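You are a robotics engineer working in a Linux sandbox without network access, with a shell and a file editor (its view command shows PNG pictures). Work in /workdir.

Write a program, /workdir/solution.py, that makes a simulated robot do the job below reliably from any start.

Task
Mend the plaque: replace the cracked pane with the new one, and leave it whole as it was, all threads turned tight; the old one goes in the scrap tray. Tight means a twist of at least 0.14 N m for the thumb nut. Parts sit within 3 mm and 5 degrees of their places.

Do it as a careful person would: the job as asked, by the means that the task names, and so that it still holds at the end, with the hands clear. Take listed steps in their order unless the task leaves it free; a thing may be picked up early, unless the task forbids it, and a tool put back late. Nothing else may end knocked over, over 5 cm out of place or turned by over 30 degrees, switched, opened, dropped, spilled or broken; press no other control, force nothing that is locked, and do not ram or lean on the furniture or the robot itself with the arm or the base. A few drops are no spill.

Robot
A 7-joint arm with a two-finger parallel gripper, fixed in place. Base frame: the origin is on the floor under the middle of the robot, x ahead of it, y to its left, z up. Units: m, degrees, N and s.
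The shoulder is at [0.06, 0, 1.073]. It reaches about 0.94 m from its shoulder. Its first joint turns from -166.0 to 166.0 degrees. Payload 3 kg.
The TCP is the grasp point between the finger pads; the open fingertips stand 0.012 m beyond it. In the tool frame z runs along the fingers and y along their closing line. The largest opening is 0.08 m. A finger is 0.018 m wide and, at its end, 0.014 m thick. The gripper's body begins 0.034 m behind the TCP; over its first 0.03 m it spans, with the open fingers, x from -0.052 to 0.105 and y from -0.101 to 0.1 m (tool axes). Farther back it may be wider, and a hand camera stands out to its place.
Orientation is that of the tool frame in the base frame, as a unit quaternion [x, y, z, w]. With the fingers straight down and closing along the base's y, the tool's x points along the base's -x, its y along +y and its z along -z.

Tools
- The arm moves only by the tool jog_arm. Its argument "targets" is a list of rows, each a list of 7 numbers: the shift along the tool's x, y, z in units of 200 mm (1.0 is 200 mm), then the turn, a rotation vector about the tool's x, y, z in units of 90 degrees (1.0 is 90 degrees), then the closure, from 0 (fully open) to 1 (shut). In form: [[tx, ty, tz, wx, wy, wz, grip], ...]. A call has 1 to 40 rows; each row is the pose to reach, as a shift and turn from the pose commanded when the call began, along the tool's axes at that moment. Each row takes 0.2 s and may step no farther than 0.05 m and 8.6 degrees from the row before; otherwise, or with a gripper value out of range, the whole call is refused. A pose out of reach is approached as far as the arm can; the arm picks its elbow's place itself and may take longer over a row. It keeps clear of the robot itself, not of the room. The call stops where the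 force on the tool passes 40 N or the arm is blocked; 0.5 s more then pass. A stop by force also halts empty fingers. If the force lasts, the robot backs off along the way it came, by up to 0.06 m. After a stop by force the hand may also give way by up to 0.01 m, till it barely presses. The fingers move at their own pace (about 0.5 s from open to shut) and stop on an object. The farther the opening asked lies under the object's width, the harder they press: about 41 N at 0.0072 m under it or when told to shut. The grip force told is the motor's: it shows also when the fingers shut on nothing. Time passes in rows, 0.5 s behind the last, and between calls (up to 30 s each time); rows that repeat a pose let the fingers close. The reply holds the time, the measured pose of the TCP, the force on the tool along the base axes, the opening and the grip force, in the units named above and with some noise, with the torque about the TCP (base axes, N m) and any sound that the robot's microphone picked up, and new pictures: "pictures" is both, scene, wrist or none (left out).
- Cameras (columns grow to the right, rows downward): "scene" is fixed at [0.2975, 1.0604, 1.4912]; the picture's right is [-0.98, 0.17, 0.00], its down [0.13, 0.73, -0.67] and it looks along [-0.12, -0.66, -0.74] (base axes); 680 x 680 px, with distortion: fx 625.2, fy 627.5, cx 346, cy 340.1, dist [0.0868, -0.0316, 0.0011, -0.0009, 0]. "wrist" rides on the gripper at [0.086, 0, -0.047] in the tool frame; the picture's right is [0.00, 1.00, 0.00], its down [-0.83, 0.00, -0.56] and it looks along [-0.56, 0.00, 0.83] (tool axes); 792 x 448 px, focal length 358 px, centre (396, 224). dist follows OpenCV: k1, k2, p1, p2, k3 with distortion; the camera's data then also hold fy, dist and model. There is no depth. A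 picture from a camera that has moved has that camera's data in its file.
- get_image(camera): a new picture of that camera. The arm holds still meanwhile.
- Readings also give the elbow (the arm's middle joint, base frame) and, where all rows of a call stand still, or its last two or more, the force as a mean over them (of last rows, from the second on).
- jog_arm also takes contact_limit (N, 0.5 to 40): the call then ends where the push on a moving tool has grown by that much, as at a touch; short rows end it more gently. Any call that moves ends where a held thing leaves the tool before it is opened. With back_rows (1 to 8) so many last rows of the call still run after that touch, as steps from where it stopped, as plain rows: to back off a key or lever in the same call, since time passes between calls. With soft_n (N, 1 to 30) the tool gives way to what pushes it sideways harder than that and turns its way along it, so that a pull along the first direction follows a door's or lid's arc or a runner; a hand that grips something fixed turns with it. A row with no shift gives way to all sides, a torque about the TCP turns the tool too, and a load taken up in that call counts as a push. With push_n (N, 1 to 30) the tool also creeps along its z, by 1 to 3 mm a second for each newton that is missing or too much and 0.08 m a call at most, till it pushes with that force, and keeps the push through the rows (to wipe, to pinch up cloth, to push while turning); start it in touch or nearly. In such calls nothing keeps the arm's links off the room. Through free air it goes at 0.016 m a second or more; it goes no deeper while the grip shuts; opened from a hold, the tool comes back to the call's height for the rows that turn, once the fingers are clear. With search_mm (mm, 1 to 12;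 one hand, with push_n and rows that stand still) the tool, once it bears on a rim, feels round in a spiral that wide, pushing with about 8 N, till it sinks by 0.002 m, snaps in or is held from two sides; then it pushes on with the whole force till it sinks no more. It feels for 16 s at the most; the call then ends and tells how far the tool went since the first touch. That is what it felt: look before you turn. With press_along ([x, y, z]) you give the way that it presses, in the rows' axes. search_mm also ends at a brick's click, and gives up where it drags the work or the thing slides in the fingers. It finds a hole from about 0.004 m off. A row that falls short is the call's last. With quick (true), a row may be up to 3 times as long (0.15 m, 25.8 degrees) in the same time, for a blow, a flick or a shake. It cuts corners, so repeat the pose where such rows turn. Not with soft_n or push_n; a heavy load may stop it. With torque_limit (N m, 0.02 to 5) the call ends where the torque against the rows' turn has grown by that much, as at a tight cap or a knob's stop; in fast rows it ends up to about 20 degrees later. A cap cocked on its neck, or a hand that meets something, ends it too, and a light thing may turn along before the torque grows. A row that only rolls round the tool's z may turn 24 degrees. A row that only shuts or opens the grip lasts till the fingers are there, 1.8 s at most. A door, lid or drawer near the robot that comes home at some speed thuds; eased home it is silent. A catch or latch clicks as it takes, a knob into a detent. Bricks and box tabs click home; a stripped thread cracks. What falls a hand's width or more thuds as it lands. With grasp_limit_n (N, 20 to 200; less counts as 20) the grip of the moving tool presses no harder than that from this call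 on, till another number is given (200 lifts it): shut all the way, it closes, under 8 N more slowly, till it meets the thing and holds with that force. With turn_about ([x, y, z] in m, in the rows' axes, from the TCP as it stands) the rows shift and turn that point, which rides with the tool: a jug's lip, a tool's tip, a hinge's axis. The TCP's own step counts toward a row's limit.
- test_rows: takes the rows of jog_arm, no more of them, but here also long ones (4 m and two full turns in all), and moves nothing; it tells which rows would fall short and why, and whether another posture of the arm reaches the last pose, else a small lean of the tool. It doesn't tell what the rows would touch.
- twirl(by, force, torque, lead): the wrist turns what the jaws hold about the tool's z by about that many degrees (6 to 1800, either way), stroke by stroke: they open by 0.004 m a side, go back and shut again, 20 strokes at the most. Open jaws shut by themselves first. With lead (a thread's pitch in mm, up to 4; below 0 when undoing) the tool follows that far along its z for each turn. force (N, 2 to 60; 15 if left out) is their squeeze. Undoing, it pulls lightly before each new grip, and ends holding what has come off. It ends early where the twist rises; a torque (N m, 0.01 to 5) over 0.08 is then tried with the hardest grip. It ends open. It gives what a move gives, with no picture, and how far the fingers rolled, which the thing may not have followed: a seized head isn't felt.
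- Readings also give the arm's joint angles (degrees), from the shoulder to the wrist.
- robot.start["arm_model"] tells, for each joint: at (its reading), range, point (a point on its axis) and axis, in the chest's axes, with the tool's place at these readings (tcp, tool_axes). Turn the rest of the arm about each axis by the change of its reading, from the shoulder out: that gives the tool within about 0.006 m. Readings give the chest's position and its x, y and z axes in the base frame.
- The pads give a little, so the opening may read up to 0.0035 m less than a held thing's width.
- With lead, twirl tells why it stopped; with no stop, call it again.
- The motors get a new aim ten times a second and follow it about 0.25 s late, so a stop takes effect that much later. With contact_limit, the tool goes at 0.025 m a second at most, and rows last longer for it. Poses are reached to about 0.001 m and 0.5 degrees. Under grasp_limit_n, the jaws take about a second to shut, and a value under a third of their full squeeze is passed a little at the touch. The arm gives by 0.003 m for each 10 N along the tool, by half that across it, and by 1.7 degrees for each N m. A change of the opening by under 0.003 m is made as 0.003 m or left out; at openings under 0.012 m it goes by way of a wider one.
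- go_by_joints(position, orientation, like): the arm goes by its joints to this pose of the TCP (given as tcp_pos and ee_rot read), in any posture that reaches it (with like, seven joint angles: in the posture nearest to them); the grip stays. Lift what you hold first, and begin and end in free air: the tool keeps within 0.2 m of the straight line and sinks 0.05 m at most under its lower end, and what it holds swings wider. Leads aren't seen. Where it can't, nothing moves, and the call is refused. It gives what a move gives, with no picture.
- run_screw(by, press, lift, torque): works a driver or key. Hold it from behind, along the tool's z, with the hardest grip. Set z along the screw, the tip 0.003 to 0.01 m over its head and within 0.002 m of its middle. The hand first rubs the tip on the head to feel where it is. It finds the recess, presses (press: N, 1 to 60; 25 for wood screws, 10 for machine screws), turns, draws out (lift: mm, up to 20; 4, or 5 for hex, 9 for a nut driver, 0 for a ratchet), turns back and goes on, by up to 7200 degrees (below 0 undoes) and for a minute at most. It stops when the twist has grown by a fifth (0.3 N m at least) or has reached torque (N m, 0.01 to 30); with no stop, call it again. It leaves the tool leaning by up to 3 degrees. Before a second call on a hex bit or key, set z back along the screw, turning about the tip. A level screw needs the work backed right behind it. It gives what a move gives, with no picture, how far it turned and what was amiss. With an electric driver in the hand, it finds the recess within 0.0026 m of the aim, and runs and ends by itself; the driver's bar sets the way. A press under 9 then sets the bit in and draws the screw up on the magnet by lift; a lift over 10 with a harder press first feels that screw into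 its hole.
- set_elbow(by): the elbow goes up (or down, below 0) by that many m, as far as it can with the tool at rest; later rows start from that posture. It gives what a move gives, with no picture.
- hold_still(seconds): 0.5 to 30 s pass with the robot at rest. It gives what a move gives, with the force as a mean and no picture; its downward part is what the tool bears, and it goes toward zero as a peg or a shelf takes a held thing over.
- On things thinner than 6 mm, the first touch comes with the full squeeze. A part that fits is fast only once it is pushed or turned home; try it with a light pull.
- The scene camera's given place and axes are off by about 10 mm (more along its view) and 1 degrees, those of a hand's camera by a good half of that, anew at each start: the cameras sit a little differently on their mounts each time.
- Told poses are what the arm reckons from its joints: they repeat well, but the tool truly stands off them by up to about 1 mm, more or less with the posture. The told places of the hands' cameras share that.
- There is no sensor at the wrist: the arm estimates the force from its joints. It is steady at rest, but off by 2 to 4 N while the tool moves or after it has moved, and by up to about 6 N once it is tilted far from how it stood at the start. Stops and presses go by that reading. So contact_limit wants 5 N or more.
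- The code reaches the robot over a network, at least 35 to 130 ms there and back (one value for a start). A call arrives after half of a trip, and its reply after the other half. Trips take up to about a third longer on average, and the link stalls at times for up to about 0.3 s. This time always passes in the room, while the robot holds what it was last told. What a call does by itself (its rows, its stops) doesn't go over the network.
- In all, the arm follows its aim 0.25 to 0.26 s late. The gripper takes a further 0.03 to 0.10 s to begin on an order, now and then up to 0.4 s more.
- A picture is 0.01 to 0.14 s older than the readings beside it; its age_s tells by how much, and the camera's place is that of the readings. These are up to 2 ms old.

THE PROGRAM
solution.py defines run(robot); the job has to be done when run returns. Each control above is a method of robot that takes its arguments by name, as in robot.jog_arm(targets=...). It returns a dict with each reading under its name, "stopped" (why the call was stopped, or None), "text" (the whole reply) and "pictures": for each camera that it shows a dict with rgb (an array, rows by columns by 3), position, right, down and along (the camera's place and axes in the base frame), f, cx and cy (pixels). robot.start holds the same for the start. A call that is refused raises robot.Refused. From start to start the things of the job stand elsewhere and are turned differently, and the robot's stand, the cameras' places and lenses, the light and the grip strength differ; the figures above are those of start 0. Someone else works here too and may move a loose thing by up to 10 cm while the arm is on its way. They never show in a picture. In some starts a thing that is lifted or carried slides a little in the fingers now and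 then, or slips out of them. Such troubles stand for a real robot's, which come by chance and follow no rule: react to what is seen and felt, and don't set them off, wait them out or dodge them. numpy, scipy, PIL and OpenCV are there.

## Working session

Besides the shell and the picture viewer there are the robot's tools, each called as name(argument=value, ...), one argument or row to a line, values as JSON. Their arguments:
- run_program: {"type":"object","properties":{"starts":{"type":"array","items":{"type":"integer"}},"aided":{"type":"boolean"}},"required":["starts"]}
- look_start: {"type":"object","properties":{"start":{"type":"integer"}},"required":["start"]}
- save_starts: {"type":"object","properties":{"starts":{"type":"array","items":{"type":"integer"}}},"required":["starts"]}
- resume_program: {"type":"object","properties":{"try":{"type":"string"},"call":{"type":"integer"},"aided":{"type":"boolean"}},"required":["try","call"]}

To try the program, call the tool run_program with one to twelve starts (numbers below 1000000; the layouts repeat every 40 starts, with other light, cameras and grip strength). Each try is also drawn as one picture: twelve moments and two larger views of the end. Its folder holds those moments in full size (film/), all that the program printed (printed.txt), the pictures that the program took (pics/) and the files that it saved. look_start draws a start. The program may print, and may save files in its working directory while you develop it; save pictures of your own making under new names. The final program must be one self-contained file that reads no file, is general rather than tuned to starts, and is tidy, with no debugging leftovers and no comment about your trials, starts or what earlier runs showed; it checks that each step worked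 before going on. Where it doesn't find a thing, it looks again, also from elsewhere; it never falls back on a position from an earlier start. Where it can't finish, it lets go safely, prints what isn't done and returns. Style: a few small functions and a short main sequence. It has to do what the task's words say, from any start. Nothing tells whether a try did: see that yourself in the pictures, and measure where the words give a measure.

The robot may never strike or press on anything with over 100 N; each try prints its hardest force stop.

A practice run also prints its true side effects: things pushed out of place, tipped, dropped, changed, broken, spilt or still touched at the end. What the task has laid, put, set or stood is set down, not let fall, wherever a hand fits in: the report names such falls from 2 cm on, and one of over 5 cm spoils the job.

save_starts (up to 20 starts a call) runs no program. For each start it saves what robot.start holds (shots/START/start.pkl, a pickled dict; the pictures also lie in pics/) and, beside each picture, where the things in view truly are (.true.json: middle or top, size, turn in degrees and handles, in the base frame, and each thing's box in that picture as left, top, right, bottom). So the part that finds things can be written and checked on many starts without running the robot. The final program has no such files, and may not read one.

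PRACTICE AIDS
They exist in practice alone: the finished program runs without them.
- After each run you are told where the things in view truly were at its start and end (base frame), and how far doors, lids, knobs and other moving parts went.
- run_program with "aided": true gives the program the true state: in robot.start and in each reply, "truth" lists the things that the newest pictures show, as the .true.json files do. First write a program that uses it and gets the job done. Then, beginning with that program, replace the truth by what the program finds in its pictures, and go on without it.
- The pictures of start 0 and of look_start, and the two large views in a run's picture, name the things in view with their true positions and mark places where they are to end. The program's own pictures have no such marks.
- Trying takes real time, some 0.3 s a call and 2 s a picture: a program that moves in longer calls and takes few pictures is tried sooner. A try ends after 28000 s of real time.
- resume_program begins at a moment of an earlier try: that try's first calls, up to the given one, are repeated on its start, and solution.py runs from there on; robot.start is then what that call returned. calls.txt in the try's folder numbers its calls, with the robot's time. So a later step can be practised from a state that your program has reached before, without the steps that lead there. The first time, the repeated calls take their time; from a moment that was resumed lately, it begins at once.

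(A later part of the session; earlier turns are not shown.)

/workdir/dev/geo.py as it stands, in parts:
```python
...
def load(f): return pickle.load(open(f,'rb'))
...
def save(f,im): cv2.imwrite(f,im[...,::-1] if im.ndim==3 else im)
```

```bash
cd /workdir && for f in e2 e3 e4 e5 e6; do echo "#### $f"; cat dev/$f.py; done; cat dev/geo.py dev/m.py lg.sh
```

```text
#### e2
def run(robot):
    a=Arm(robot,*frame(robot)); a.K=Kin(robot.start)
    for n,park in (((0,.0695),(.115,.06)),((.048,-.0705),(.115,-.06)),((-.048,-.0705),(.115,0))):
        p=np.array([*n,.7725])
        R,q=upright(a,p,80)
        a.joints(p+[0,0,.06],R,q)
        a.move([*n,.79],R,gap=.036)
        a.move(p,R,step=.01)
        strokes(a,p,R,-2100)
        WATCH.append('arched plaque'); a.snap('x'); WATCH.pop()
        for k in range(3):
            r=a.take(robot.twirl(by=-1800,force=20,lead=-1.0,torque=1.0),'twirl')
            if r['grasp_force']>3: break
        a.grip=1
        a.path([(a.p+[0,0,.01],a.R,0),(np.array([*park,.795]),Rz(90)@D,0),(np.array([*park,.742]),Rz(90)@D,0)],grasp_limit_n=200)
        a.move([*park,.73],step=.002,contact_limit=6)
        a.move(gap=.036)
        a.move([*park,.85])
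    WATCH[:]=['cracked pane','arched plaque']
    piv=[0,.076,.754];L=.1635;g=.036
    p,R=under(hinge(piv,L,0),52,g,lift=-.003)
    a.joints(p+[0,-.02,.09],R,[q[0]+10,25,0,140,-105,35,40])
    a.move(p+[0,-.02,0],R,gap=g,step=.02)
    a.move(p,R,step=.01)
    a.path([(*under(hinge(piv,L,al),52,g),g) for al in np.arange(0,13.1,1)])
    a.path([(*under(hinge(piv,L,13.5),th,g),g) for th in np.linspace(52,19,9)])
    a.move(gap=0,hold=2); a.snap('d')
#### e3
def run(robot):
    s5=robot.start['tcp_pos'][1]<.2
    B=Rz(-90 if s5 else -45)
    a=Arm(robot,B@([-.04,.66,0] if s5 else [-.14,.76,0]),B); a.K=Kin(robot.start); a.n=60
    WATCH[:]=['cracked pane','arched plaque']
    a.path([held([0,.0695,.7565+.002*k],.157,19-k*.7) for k in range(1,9)]); a.snap('a')
    a.move(a.p+[0,0,.01])
    T=np.array([.252,.009,0]) if s5 else np.array([.24,0,0]); W=Rz(5 if s5 else 0)
    def tr(p,R,g): return T+W@p,W@R,g
    tip=np.array([0,.097,.7245]);g=.05
    a.path([held([0,.087,.777],.175,al) for al in np.linspace(14,68,10)])
    a.path([tr(*held(tip+[0,0,.05],.175,68))])
    a.path([tr(*held(tip+[0,0,.01],.175,60))])
    a.path([tr(*held(tip,.175,60))],step=.005); a.snap('b')
    a.move(gap=g); a.snap('c')
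    a.path([tr(*under(hinge(tip,.175,al),th,g,d=.012),g) for al,th in zip(np.linspace(52,30,10),np.linspace(60,66,10))]); a.snap('d')
    a.path([tr(*under(hinge(tip,.175,al),th,g,d=.012),g) for al,th in zip(np.linspace(30,7,10),np.linspace(66,68,10))]); a.snap('e'); a.snap('es','scene')
    a.move(a.p+W@[0,-.008,0],step=.002); a.snap('f')
    a.move(a.p+[0,0,.12]); WATCH.append('scrap tray'); a.snap('g')
    WATCH[:]=['new pane','arched plaque']
    piv=[-.2,.045,.75];L=.1325;g=.036
    p,R=under(hinge(piv,L,0),52,g,lift=-.003)
    a.joints(p+[0,-.02,.09],R,[a.last['joint angles'][0]+40,25,0,140,-105,35,40])
    a.move(p+[0,-.02,0],R,gap=g,step=.02)
    a.move(p,R,step=.01)
    a.path([(*under(hinge(piv,L,al),52,g),g) for al in np.arange(0,18.1,1.5)]); a.snap('h')
    a.path([(*under(hinge(piv,L,18),th,g),g) for th in np.linspace(52,25,8)])
    a.move(gap=0,hold=2); a.snap('i')
    a.move(a.p+[0,0,.04],step=.01)
    a.path([held([0,.0695,.78],.157,20)]); a.snap('j')
    a.path([held([0,.0695,.7625],.157,20)],step=.003); a.snap('k')
    a.move(gap=g); a.snap('l')
    piv=[0,.076,.754];L=.1635
    a.path([(*under(hinge(piv,L,15),th,g,d=.012),g) for th in np.linspace(20,52,9)]); a.snap('m')
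    a.path([(*under(hinge(piv,L,al),52,g,d=.012),g) for al in np.arange(15,-.1,-1)]); a.snap('n')
    a.move(a.p+[0,-.025,0],step=.005); a.snap('o')
    a.move(a.p+[0,0,.1])
#### e4
def run(robot):
    s5=robot.start['tcp_pos'][1]<.2
    B=Rz(-90 if s5 else -45)
    a=Arm(robot,B@([-.04,.66,0] if s5 else [-.14,.76,0]),B); a.K=Kin(robot.start); a.n=60
    WATCH[:]=['cracked pane','arched plaque']
    a.path([held([0,.0695,.7565+.002*k],.157,19-k*.7) for k in range(1,9)]); a.snap('a')
    a.move(a.p+[0,0,.01])
    T=np.array([.252,.009,0]) if s5 else np.array([.24,0,0]); W=Rz(5 if s5 else 0)
    def tr(p,R,g): return T+W@p,W@R,g
    tip=np.array([0,.097,.7245]);g=.05
    a.path([held([0,.087,.777],.175,al) for al in np.linspace(14,68,10)])
    a.path([tr(*held(tip+[0,0,.05],.175,68))])
    a.path([tr(*held(tip+[0,0,.01],.175,60))])
    a.path([tr(*held(tip,.175,60))],step=.005); a.snap('b')
    a.move(gap=g)
    tip=np.array([0,.100,.7245])
    a.path([tr(*under(hinge(tip,.175,al),th,g,d=.012),g) for al,th in zip(np.linspace(52,30,10),np.linspace(60,66,10))]); a.snap('d')
    g=.06
    a.path([tr(*under(hinge(tip+[0,.004*(30-al)/22,0],.175,al),66,g,d=.012),g) for al in np.linspace(30,6.5,10)]); a.snap('e')
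    a.move(a.p+W@[0,-.01,0],step=.002); a.snap('f')
    a.move(a.p+[0,0,.12])
    WATCH[:]=['new pane']
    p=np.array([-.2,.01,.77])
    R,q=upright(a,p,40)
    R=D
    a.joints(p+[0,0,.05],R,q)
    a.move(p,R,gap=.03,step=.02)
    a.move(p-[0,0,.01],contact_limit=6,step=.002)
    a.move(a.p+[0,0,-.004],step=.002)
    a.move(a.p+[0,-.028,0],step=.004); a.move(a.p+[0,0,.05]); t=thing(a.snap('h')['truth'],'new pane')[0]
    c=a.B.T@(np.array(t['centre'])-a.O)
    piv=[c[0],.045,.75];L=.1325-c[1];g=.026
    p,R=under(hinge(piv,L,0),34,g,lift=-.003)
    a.joints(p+[0,-.02,.09],R,[q[0]+10,25,0,140,-105,35,40])
    a.move(p+[0,-.02,0],R,gap=g,step=.02)
    a.move(p,R,step=.005,contact_limit=8)
    a.path([(*under(hinge(piv,L,al),th,g),g) for al,th in zip(np.linspace(0,13,10),np.linspace(34,17,10))],contact_limit=8); a.snap('h')
    a.move(gap=0,hold=2); a.snap('i')
    a.move(a.p+[0,0,.035],step=.01)
    WATCH.append('arched plaque')
    a.path([held([0,.0695,.78],.157,19)]); a.snap('j')
    a.path([held([0,.0695,.7625],.157,18)],step=.003); a.snap('k')
    g=.032
    a.move(gap=g); a.snap('l')
    piv=[0,.076,.754];L=.1635
    a.path([(*under(hinge(piv,L,15.5),th,g,d=.012),g) for th in np.linspace(18,36,5)],contact_limit=8); a.snap('m')
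    a.path([(*under(hinge(piv,L,al),th,g,d=.012),g) for al,th in zip(np.linspace(15,0,12),np.linspace(36,47,12))],contact_limit=8); a.snap('n')
    a.move(a.p+[0,-.025,0],step=.005); a.snap('o')
    a.move(a.p+[0,0,.1])
    R,q=upright(a,np.array([0,-.05,.87]),20)
    a.joints(np.array([0,-.05,.87]),R,q)
    a.view('p',[0,0,.76],.2,0,70)
#### e5
def pg(delta): return (.0035+.0143*np.sin(np.radians(delta)))/np.cos(np.radians(delta))
def run(robot):
    B=Rz(-90)
    a=Arm(robot,B@[-.04,.66,0],B); a.K=Kin(robot.start); a.n=86
    def tr(tag):
        t=thing(a.last['truth'],'new pane')[0]; c=a.B.T@(np.array(t['centre'])-a.O)
        al=np.arcsin((t['foot_top_z'][1]-t['foot_top_z'][0]-.004)/.175)
        log('##',tag,c,t['yaw'],np.degrees(al).round(1),'edge-tcp',round(c[1]-.0875*np.cos(al)-a.p[1],4),a.last['finger_gap'],a.last['grasp_force'],(a.B.T@a.last['contact_force']).round(1),a.last['stopped'])
    piv=[-.201,.045,.75];L=.1595;g=.026
    a.move(*under(hinge(piv,L,0),28,pg(28),d=.012),contact_limit=8); tr('at')
    a.move(gap=0,hold=2); tr('shut')
    for al,th in zip(np.linspace(3,16,4),np.linspace(26,16,4)):
        a.move(*under(hinge(piv,L,al),th,pg(th-al),d=.012),step=.005); tr(f'{al:.0f} {th:.0f}')
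    a.move(a.p+[0,0,.035],step=.01); tr('up')
    a.path([held([0,.0695,.78],.157,18)]); a.snap('j'); tr('over')
    a.path([held([0,.0695,.7645],.157,17)],step=.003); tr('touch')
    piv=[0,.0695,.7645];L=.157
    for al,th in ((15,22),(13,28),(10,32),(7,35),(4,37),(1,39)):
        a.move(*under(hinge(piv,L,al),th,pg(th-al),d=.012),step=.004,turn=3,contact_limit=12); tr(f'{al:.0f} {th:.0f}')
    a.snap('k')
    a.move(gap=.03); tr('open')
    a.move(a.p-a.R[:,2]*.025,step=.005); tr('back')
    a.move(a.p+[0,0,.1])
    R,q=upright(a,np.array([0,-.05,.87]),20)
    a.joints(np.array([0,-.05,.87]),R,q)
    a.view('p',[0,0,.76],.2,0,70)
#### e6
def run(robot):
    B=Rz(-90)
    a=Arm(robot,B@[-.04,.66,0],B); a.K=Kin(robot.start); a.n=109
    def tr(tag):
        cs=[(a.B.T@(np.array(t['centre'])-a.O),t) for t in thing(a.last['truth'],'thumb nut')]
        c,t=min(cs,key=lambda x:np.linalg.norm(x[0]-a.p))
        pl=a.B.T@(np.array(thing(a.last['truth'],'arched plaque')[0]['centre'])-a.O)
        log('##',tag,c,t['yaw'],t['tilt'],'pl',pl[:2],'tcp',a.B.T@(a.last['tcp_pos']-a.O),a.last['finger_gap'],(a.B.T@a.last['contact_force']).round(1),a.last['ft_torque'][2],a.last['stopped'],a.last.get('fingers rolled',''))
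    for n,park,off in (((.048,-.0695),(.117,-.06),0),((-.048,-.0695),(.118,0),.0015),((0,.0705),(.117,.061),.003)):
        p=np.array([*park,.7345])
        a.move(p+[0,0,.05],Rz(90)@D,gap=.036); a.move(p,step=.01); a.move(gap=.016); tr('grip')
        a.move(p+[0,0,.055],step=.015)
        p=np.array([n[0]+off,n[1],.779]); R,q=upright(a,p,-170)
        a.move(p+[0,0,.008],R); tr('over')
        a.move(p-[0,0,.006],step=.002,contact_limit=5); tr('touch')
        p[2]=a.p[2]
        a.path([(p,R@Rz(k*20),None) for k in range(13)],turn=24,push_n=5); tr('start')
        p[2]=a.p[2]
        a.move(gap=.028); a.path([(p,R@Rz(k*20),None) for k in range(12,-1,-1)],turn=24); tr('back')
        p,R=strokes(a,p,R,720); tr('720')
        p,R=strokes(a,p,R,960); tr('1920')
        for k in range(2):
            r=a.take(robot.twirl(by=900,force=20,lead=1.0,torque=.2),'twirl'); tr('twirl'); log('##',r['text'].split('chest axes')[1])
            if r['stopped']: break
        a.move(a.p+[0,0,.04],gap=.036)
import numpy as np,pickle,cv2
from scipy.spatial.transform import Rotation as Rot
def Rz(d): return Rot.from_euler('z',d,degrees=True).as_matrix()
def load(f): return pickle.load(open(f,'rb'))
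def ray(c,u,v):
    d=c['along']+c['right']*(u-c['cx'])/c['f']+c['down']*(v-c['cy'])/c['f']; return d/np.linalg.norm(d)
def hit(c,u,v,z):
    d=ray(c,u,v); return c['position']+d*(z-c['position'][2])/d[2]
def proj(c,P):
    q=np.asarray(P)-c['position']; z=q@c['along']; x=q@c['right']/z; y=q@c['down']/z
    if 'dist' in c:
        k1,k2,p1,p2,k3=c['dist']; r2=x*x+y*y; k=1+k1*r2+k2*r2**2+k3*r2**3
        x,y=x*k+2*p1*x*y+p2*(r2+2*x*x), y*k+p1*(r2+2*y*y)+2*p2*x*y
    return np.stack([c['cx']+c['f']*x,c['cy']+c.get('fy',c['f'])*y],-1)
def tri(obs):
    A=np.zeros((3,3));b=np.zeros(3)
    for c,u,v in obs:
        d=ray(c,u,v);M=np.eye(3)-np.outer(d,d);A+=M;b+=M@c['position']
    return np.linalg.solve(A,b)
def ortho(c,O,B,z,xr,yr,res=0.0005):
    X,Y=np.meshgrid(np.arange(xr[0],xr[1],res),np.arange(yr[1],yr[0],-res))
    P=O+np.stack([X,Y,X*0+z],-1)@B.T
    uv=proj(c,P).astype(np.float32)
    return cv2.remap(c['rgb'],uv[...,0],uv[...,1],cv2.INTER_CUBIC)
def save(f,im): cv2.imwrite(f,im[...,::-1] if im.ndim==3 else im)
import sys,glob,pickle,numpy as np
from PIL import Image
R=sys.argv[1]
R=sorted(glob.glob('/workdir/runs/*'))[int(R)] if R.startswith('-') else glob.glob(f'/workdir/runs/{R}*')[0]
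cols=int(sys.argv[2]); ims=[Image.fromarray(pickle.load(open(f'{R}/{n}.pkl','rb'))['rgb']) for n in sys.argv[3:]]
w=max(i.width for i in ims); h=max(i.height for i in ims)
M=Image.new('RGB',(cols*w,-(-len(ims)//cols)*h))
for k,i in enumerate(ims): M.paste(i,((k%cols)*w,(k//cols)*h))
M.save('/workdir/pics/m.jpg',quality=92)
R=$(ls -d /workdir/runs/*$1 | tail -1); sed 's/ T \[[^]]*\]//; s/mean force: \[[^]]*\]//; s/; the commanded pose now.*//' $R/log.txt | cut -c1-${2:-230}
```

View /workdir/start0/pics/000_scene.png

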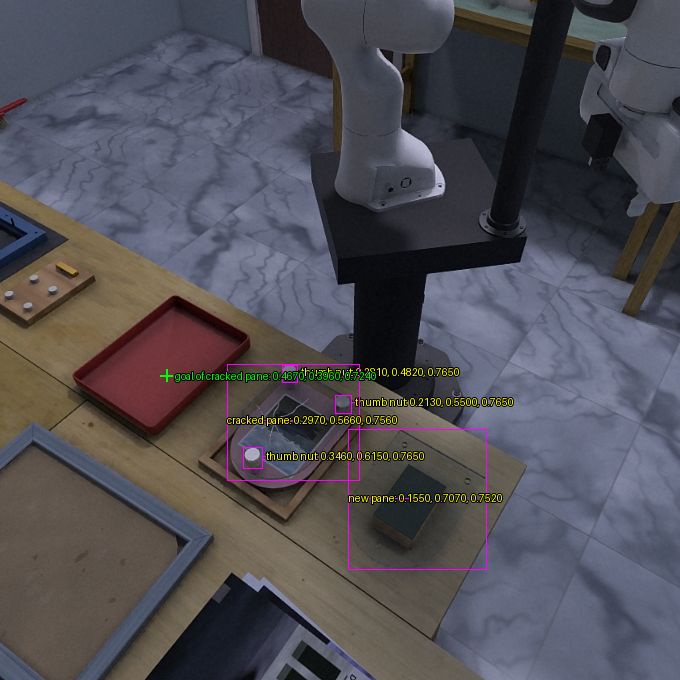

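```bash
cd /workdir && ls runs/003_start0 runs/005_start0 runs/013_start5 && python3 dev/m.py 003 2 a b c d e f && cat shots/0/pics/000_scene.true.json | head -c 2500
```

```text
runs/003_start0:
a.pkl
b.pkl
c.pkl
calls.txt
d.pkl
e.pkl
f.pkl
film
film.png
g.pkl
pics
printed.txt
solution.py

runs/005_start0:
calls.txt
e.pkl
f.pkl
film
film.png
g.pkl
h.pkl
i.pkl
log.txt
pics
printed.txt
solution.py

runs/013_start5:
calls.txt
film
film.png
j.pkl
k.pkl
log.txt
p.pkl
pics
printed.txt
solution.py
{"time_s": 0.0, "things": [{"name": "new pane", "centre": [0.155, 0.707, 0.752], "size": [0.13, 0.175, 0.004], "yaw": -45.0, "tilt": 0, "foot_top_z": [0.75, 0.754], "box": [348, 429, 486, 569]}, {"name": "thumb nut", "centre": [0.213, 0.55, 0.765], "size": [0.022, 0.022, 0.015], "yaw": -45.0, "tilt": 0, "foot_top_z": [0.758, 0.773], "box": [335, 395, 351, 413]}, {"name": "thumb nut", "centre": [0.281, 0.482, 0.765], "size": [0.022, 0.022, 0.015], "yaw": -45.0, "tilt": 0, "foot_top_z": [0.758, 0.773], "box": [282, 365, 297, 382]}, {"name": "thumb nut", "centre": [0.346, 0.615, 0.765], "size": [0.022, 0.022, 0.015], "yaw": -45.0, "tilt": 0, "foot_top_z": [0.758, 0.773], "box": [243, 447, 262, 468]}, {"name": "cracked pane", "centre": [0.297, 0.566, 0.756], "size": [0.13, 0.175, 0.004], "yaw": -45.0, "tilt": 0, "foot_top_z": [0.754, 0.758], "box": [227, 364, 359, 480]}, {"name": "scrap", "top": [0.467, 0.396, 0.724], "size": [0.164, 0.209], "yaw": -45.0}]}
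```

View /workdir/pics/m.jpg

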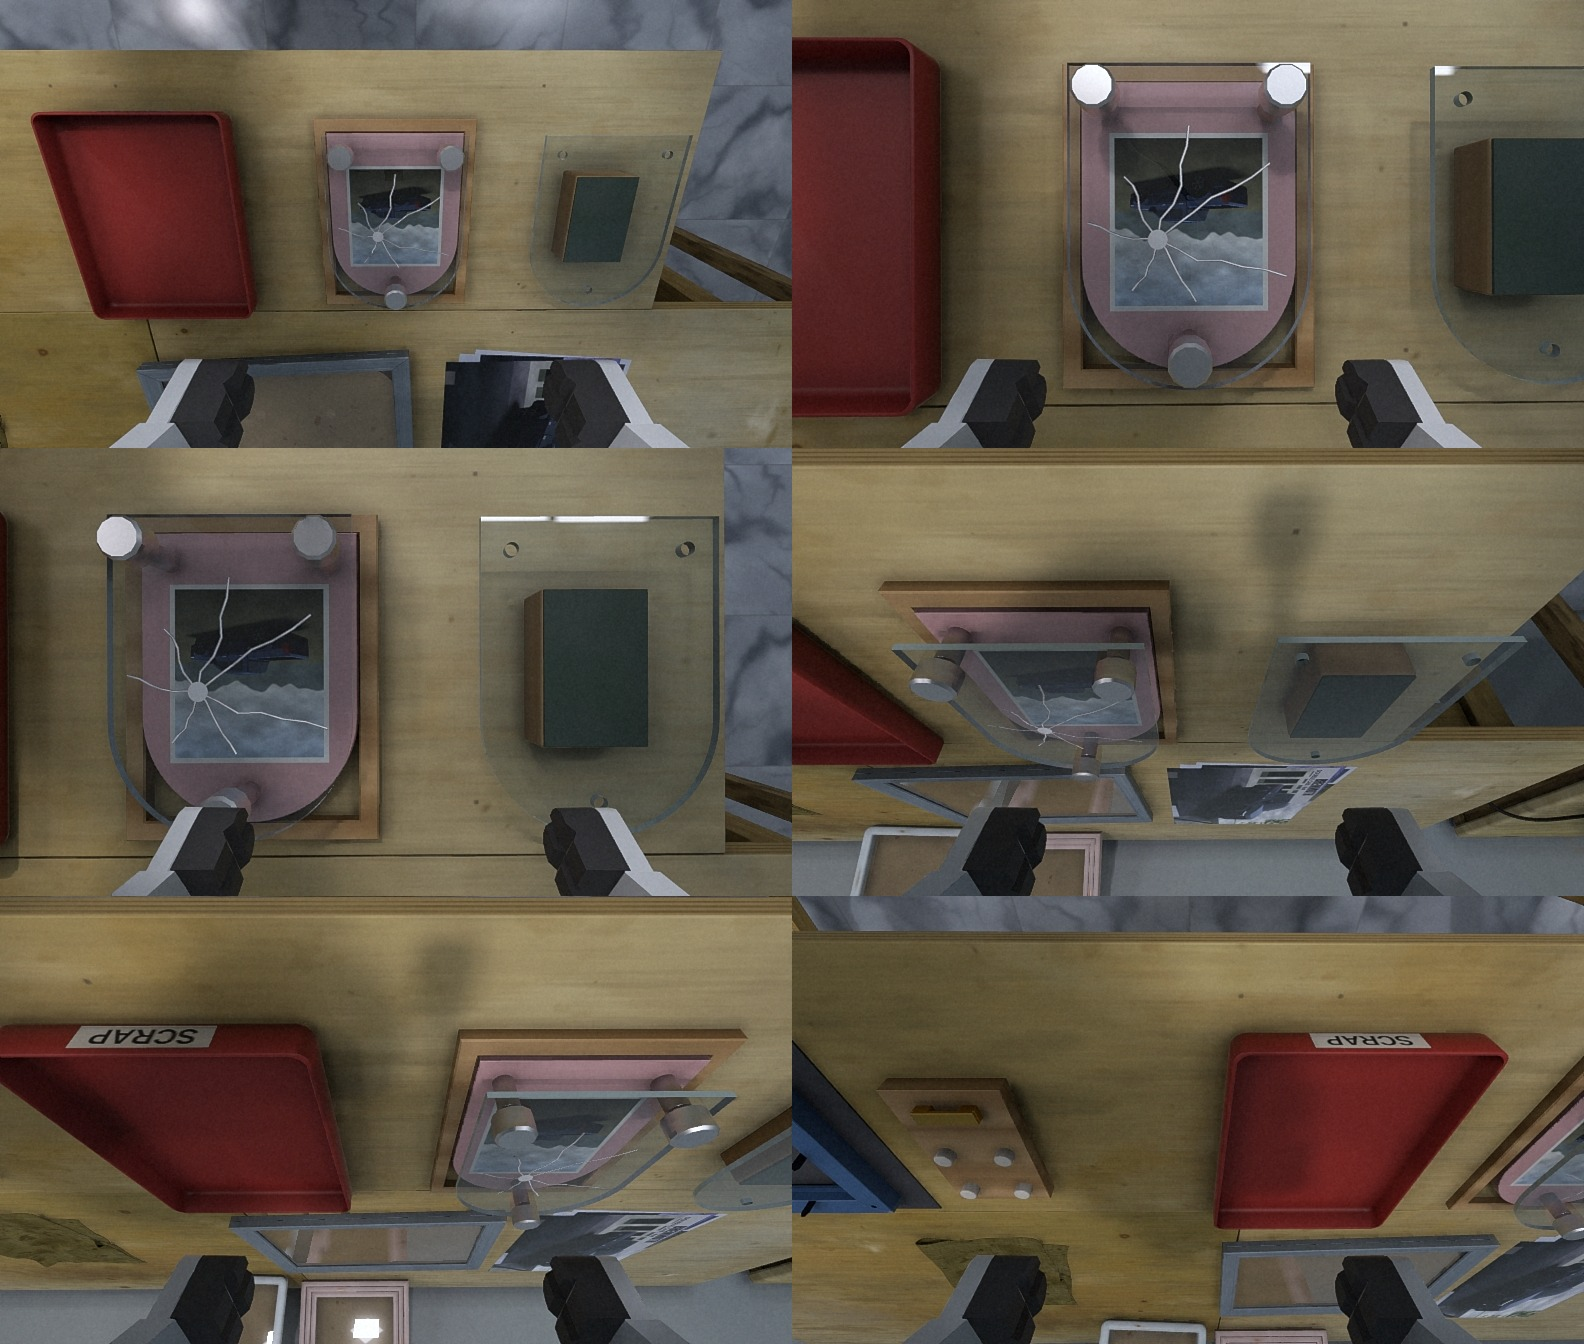

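```bash
cd /workdir && python3 - <<'E'
from PIL import Image
M=Image.new('RGB',(5*400,4*400))
for k in range(20):
    M.paste(Image.open(f'shots/{2*k+1}/pics/000_scene.png').resize((400,400)),((k%5)*400,(k//5)*400))
M.save('pics/sc.jpg',quality=90)
import pickle
ims=[Image.fromarray(pickle.load(open(f,'rb'))['rgb']) for f in ['runs/005_start0/e.pkl','runs/005_start0/f.pkl','runs/005_start0/g.pkl','runs/011_start5/p.pkl','runs/013_start5/p.pkl','runs/013_start5/j.pkl']]
M=Image.new('RGB',(2*792,3*448))
for k,i in enumerate(ims): M.paste(i,((k%2)*792,(k//2)*448))
M.save('pics/m.jpg',quality=92)
E
```

```text
(no output)
```

View /workdir/pics/sc.jpg

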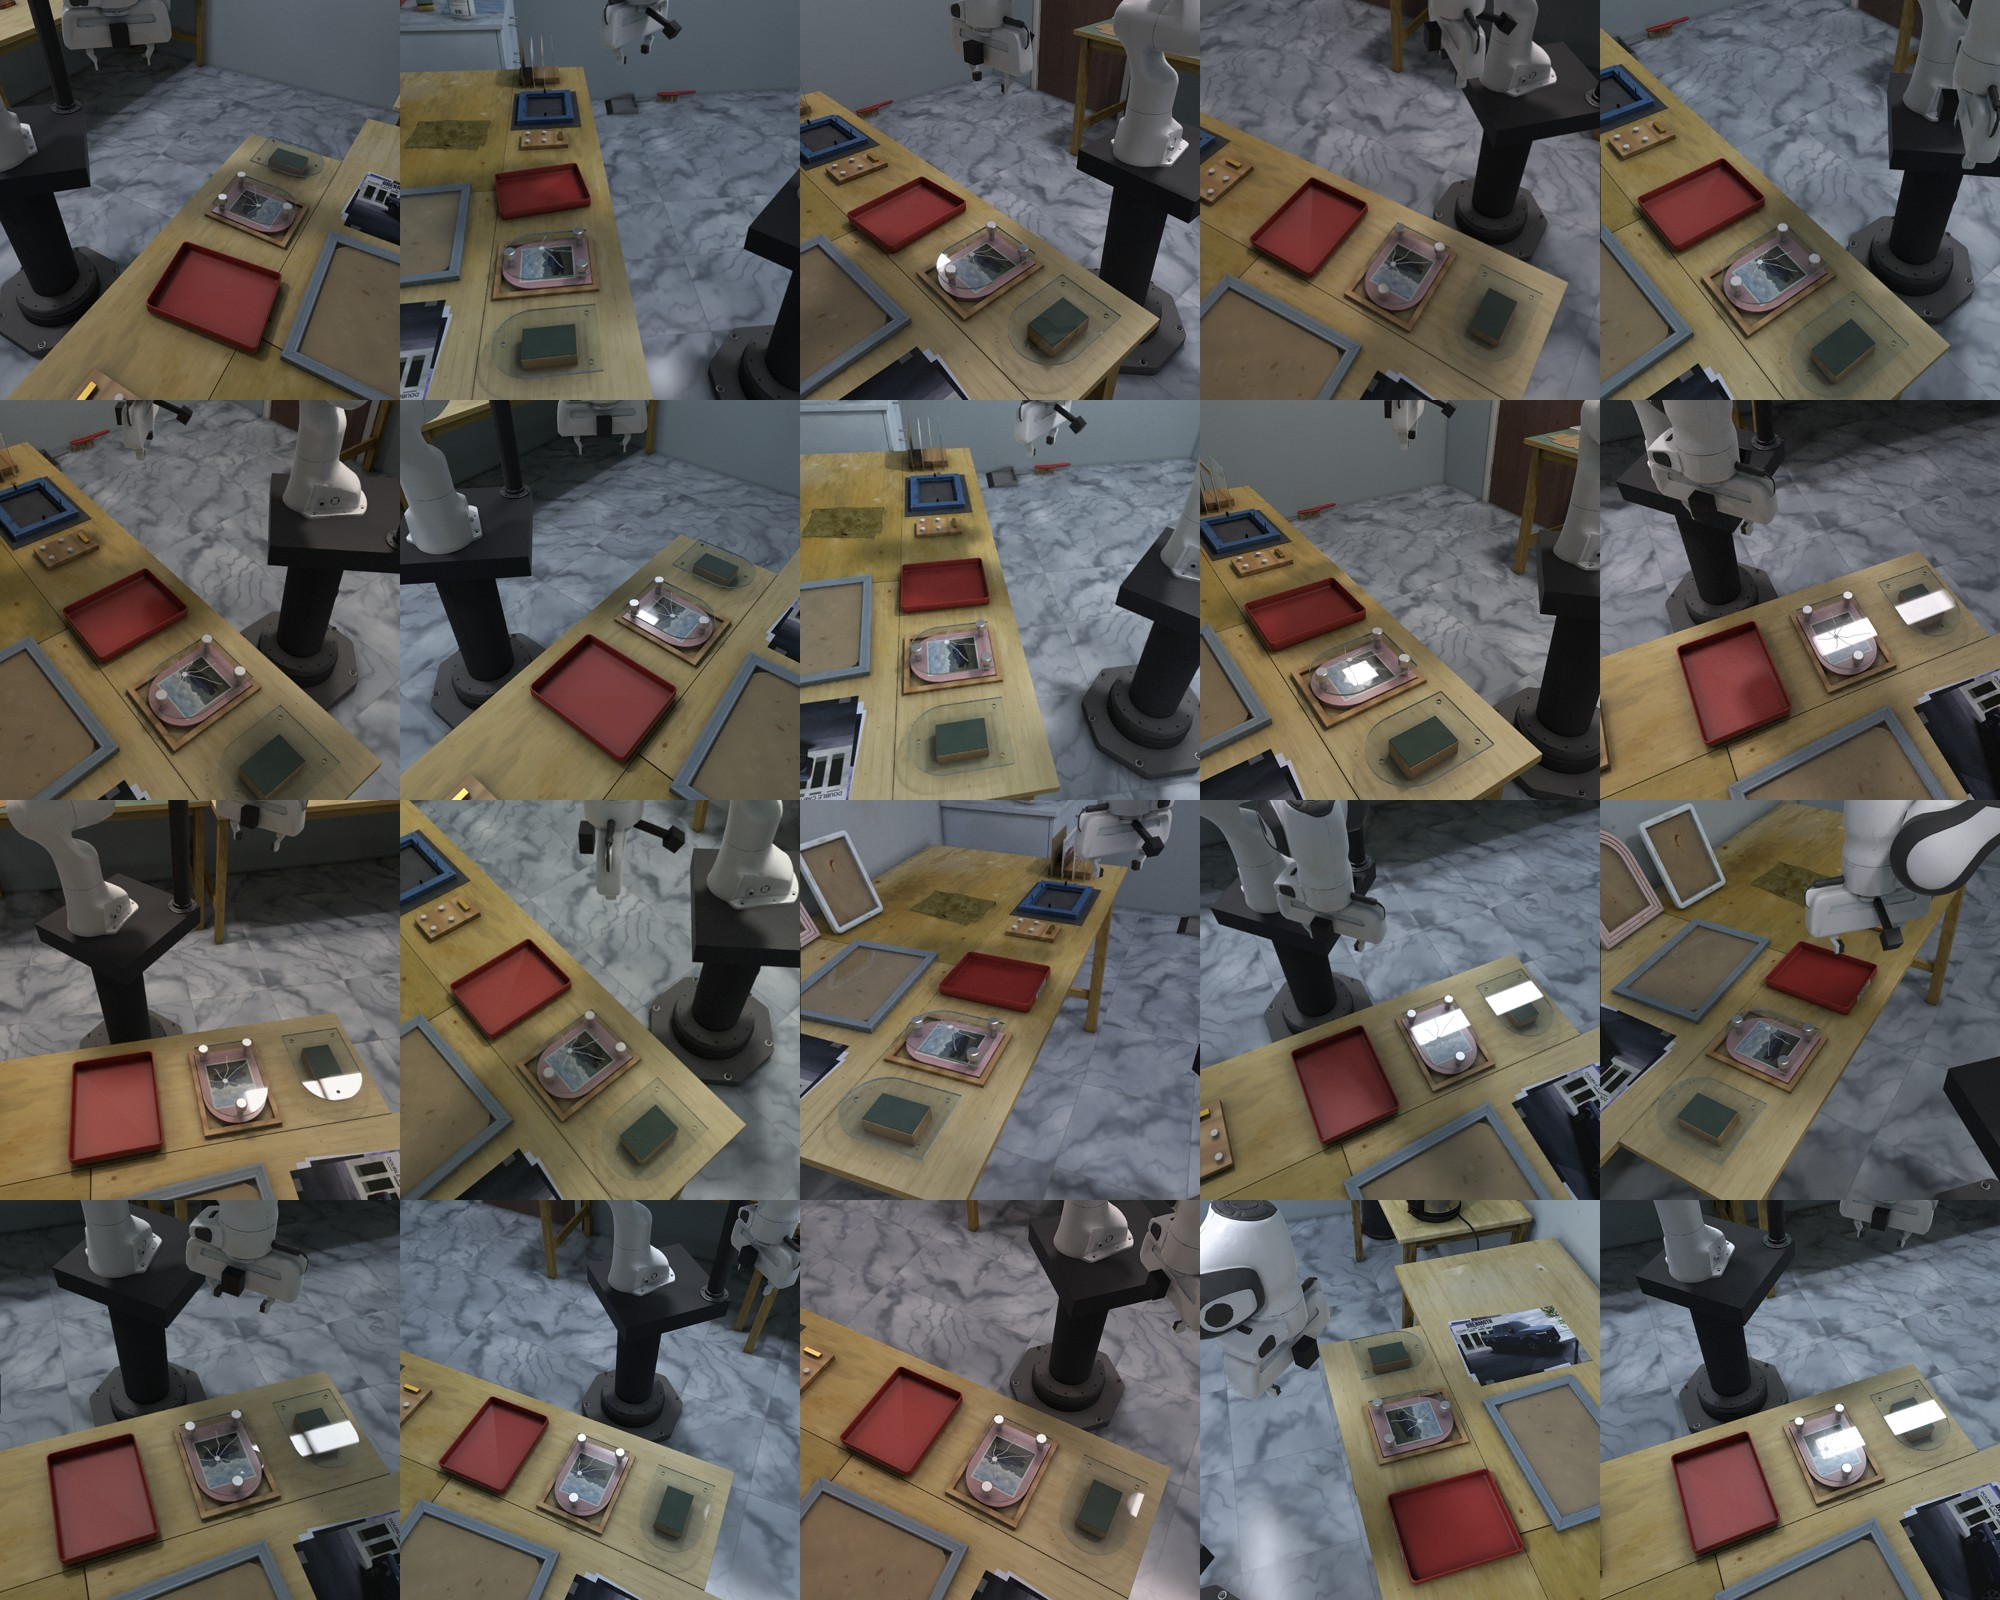

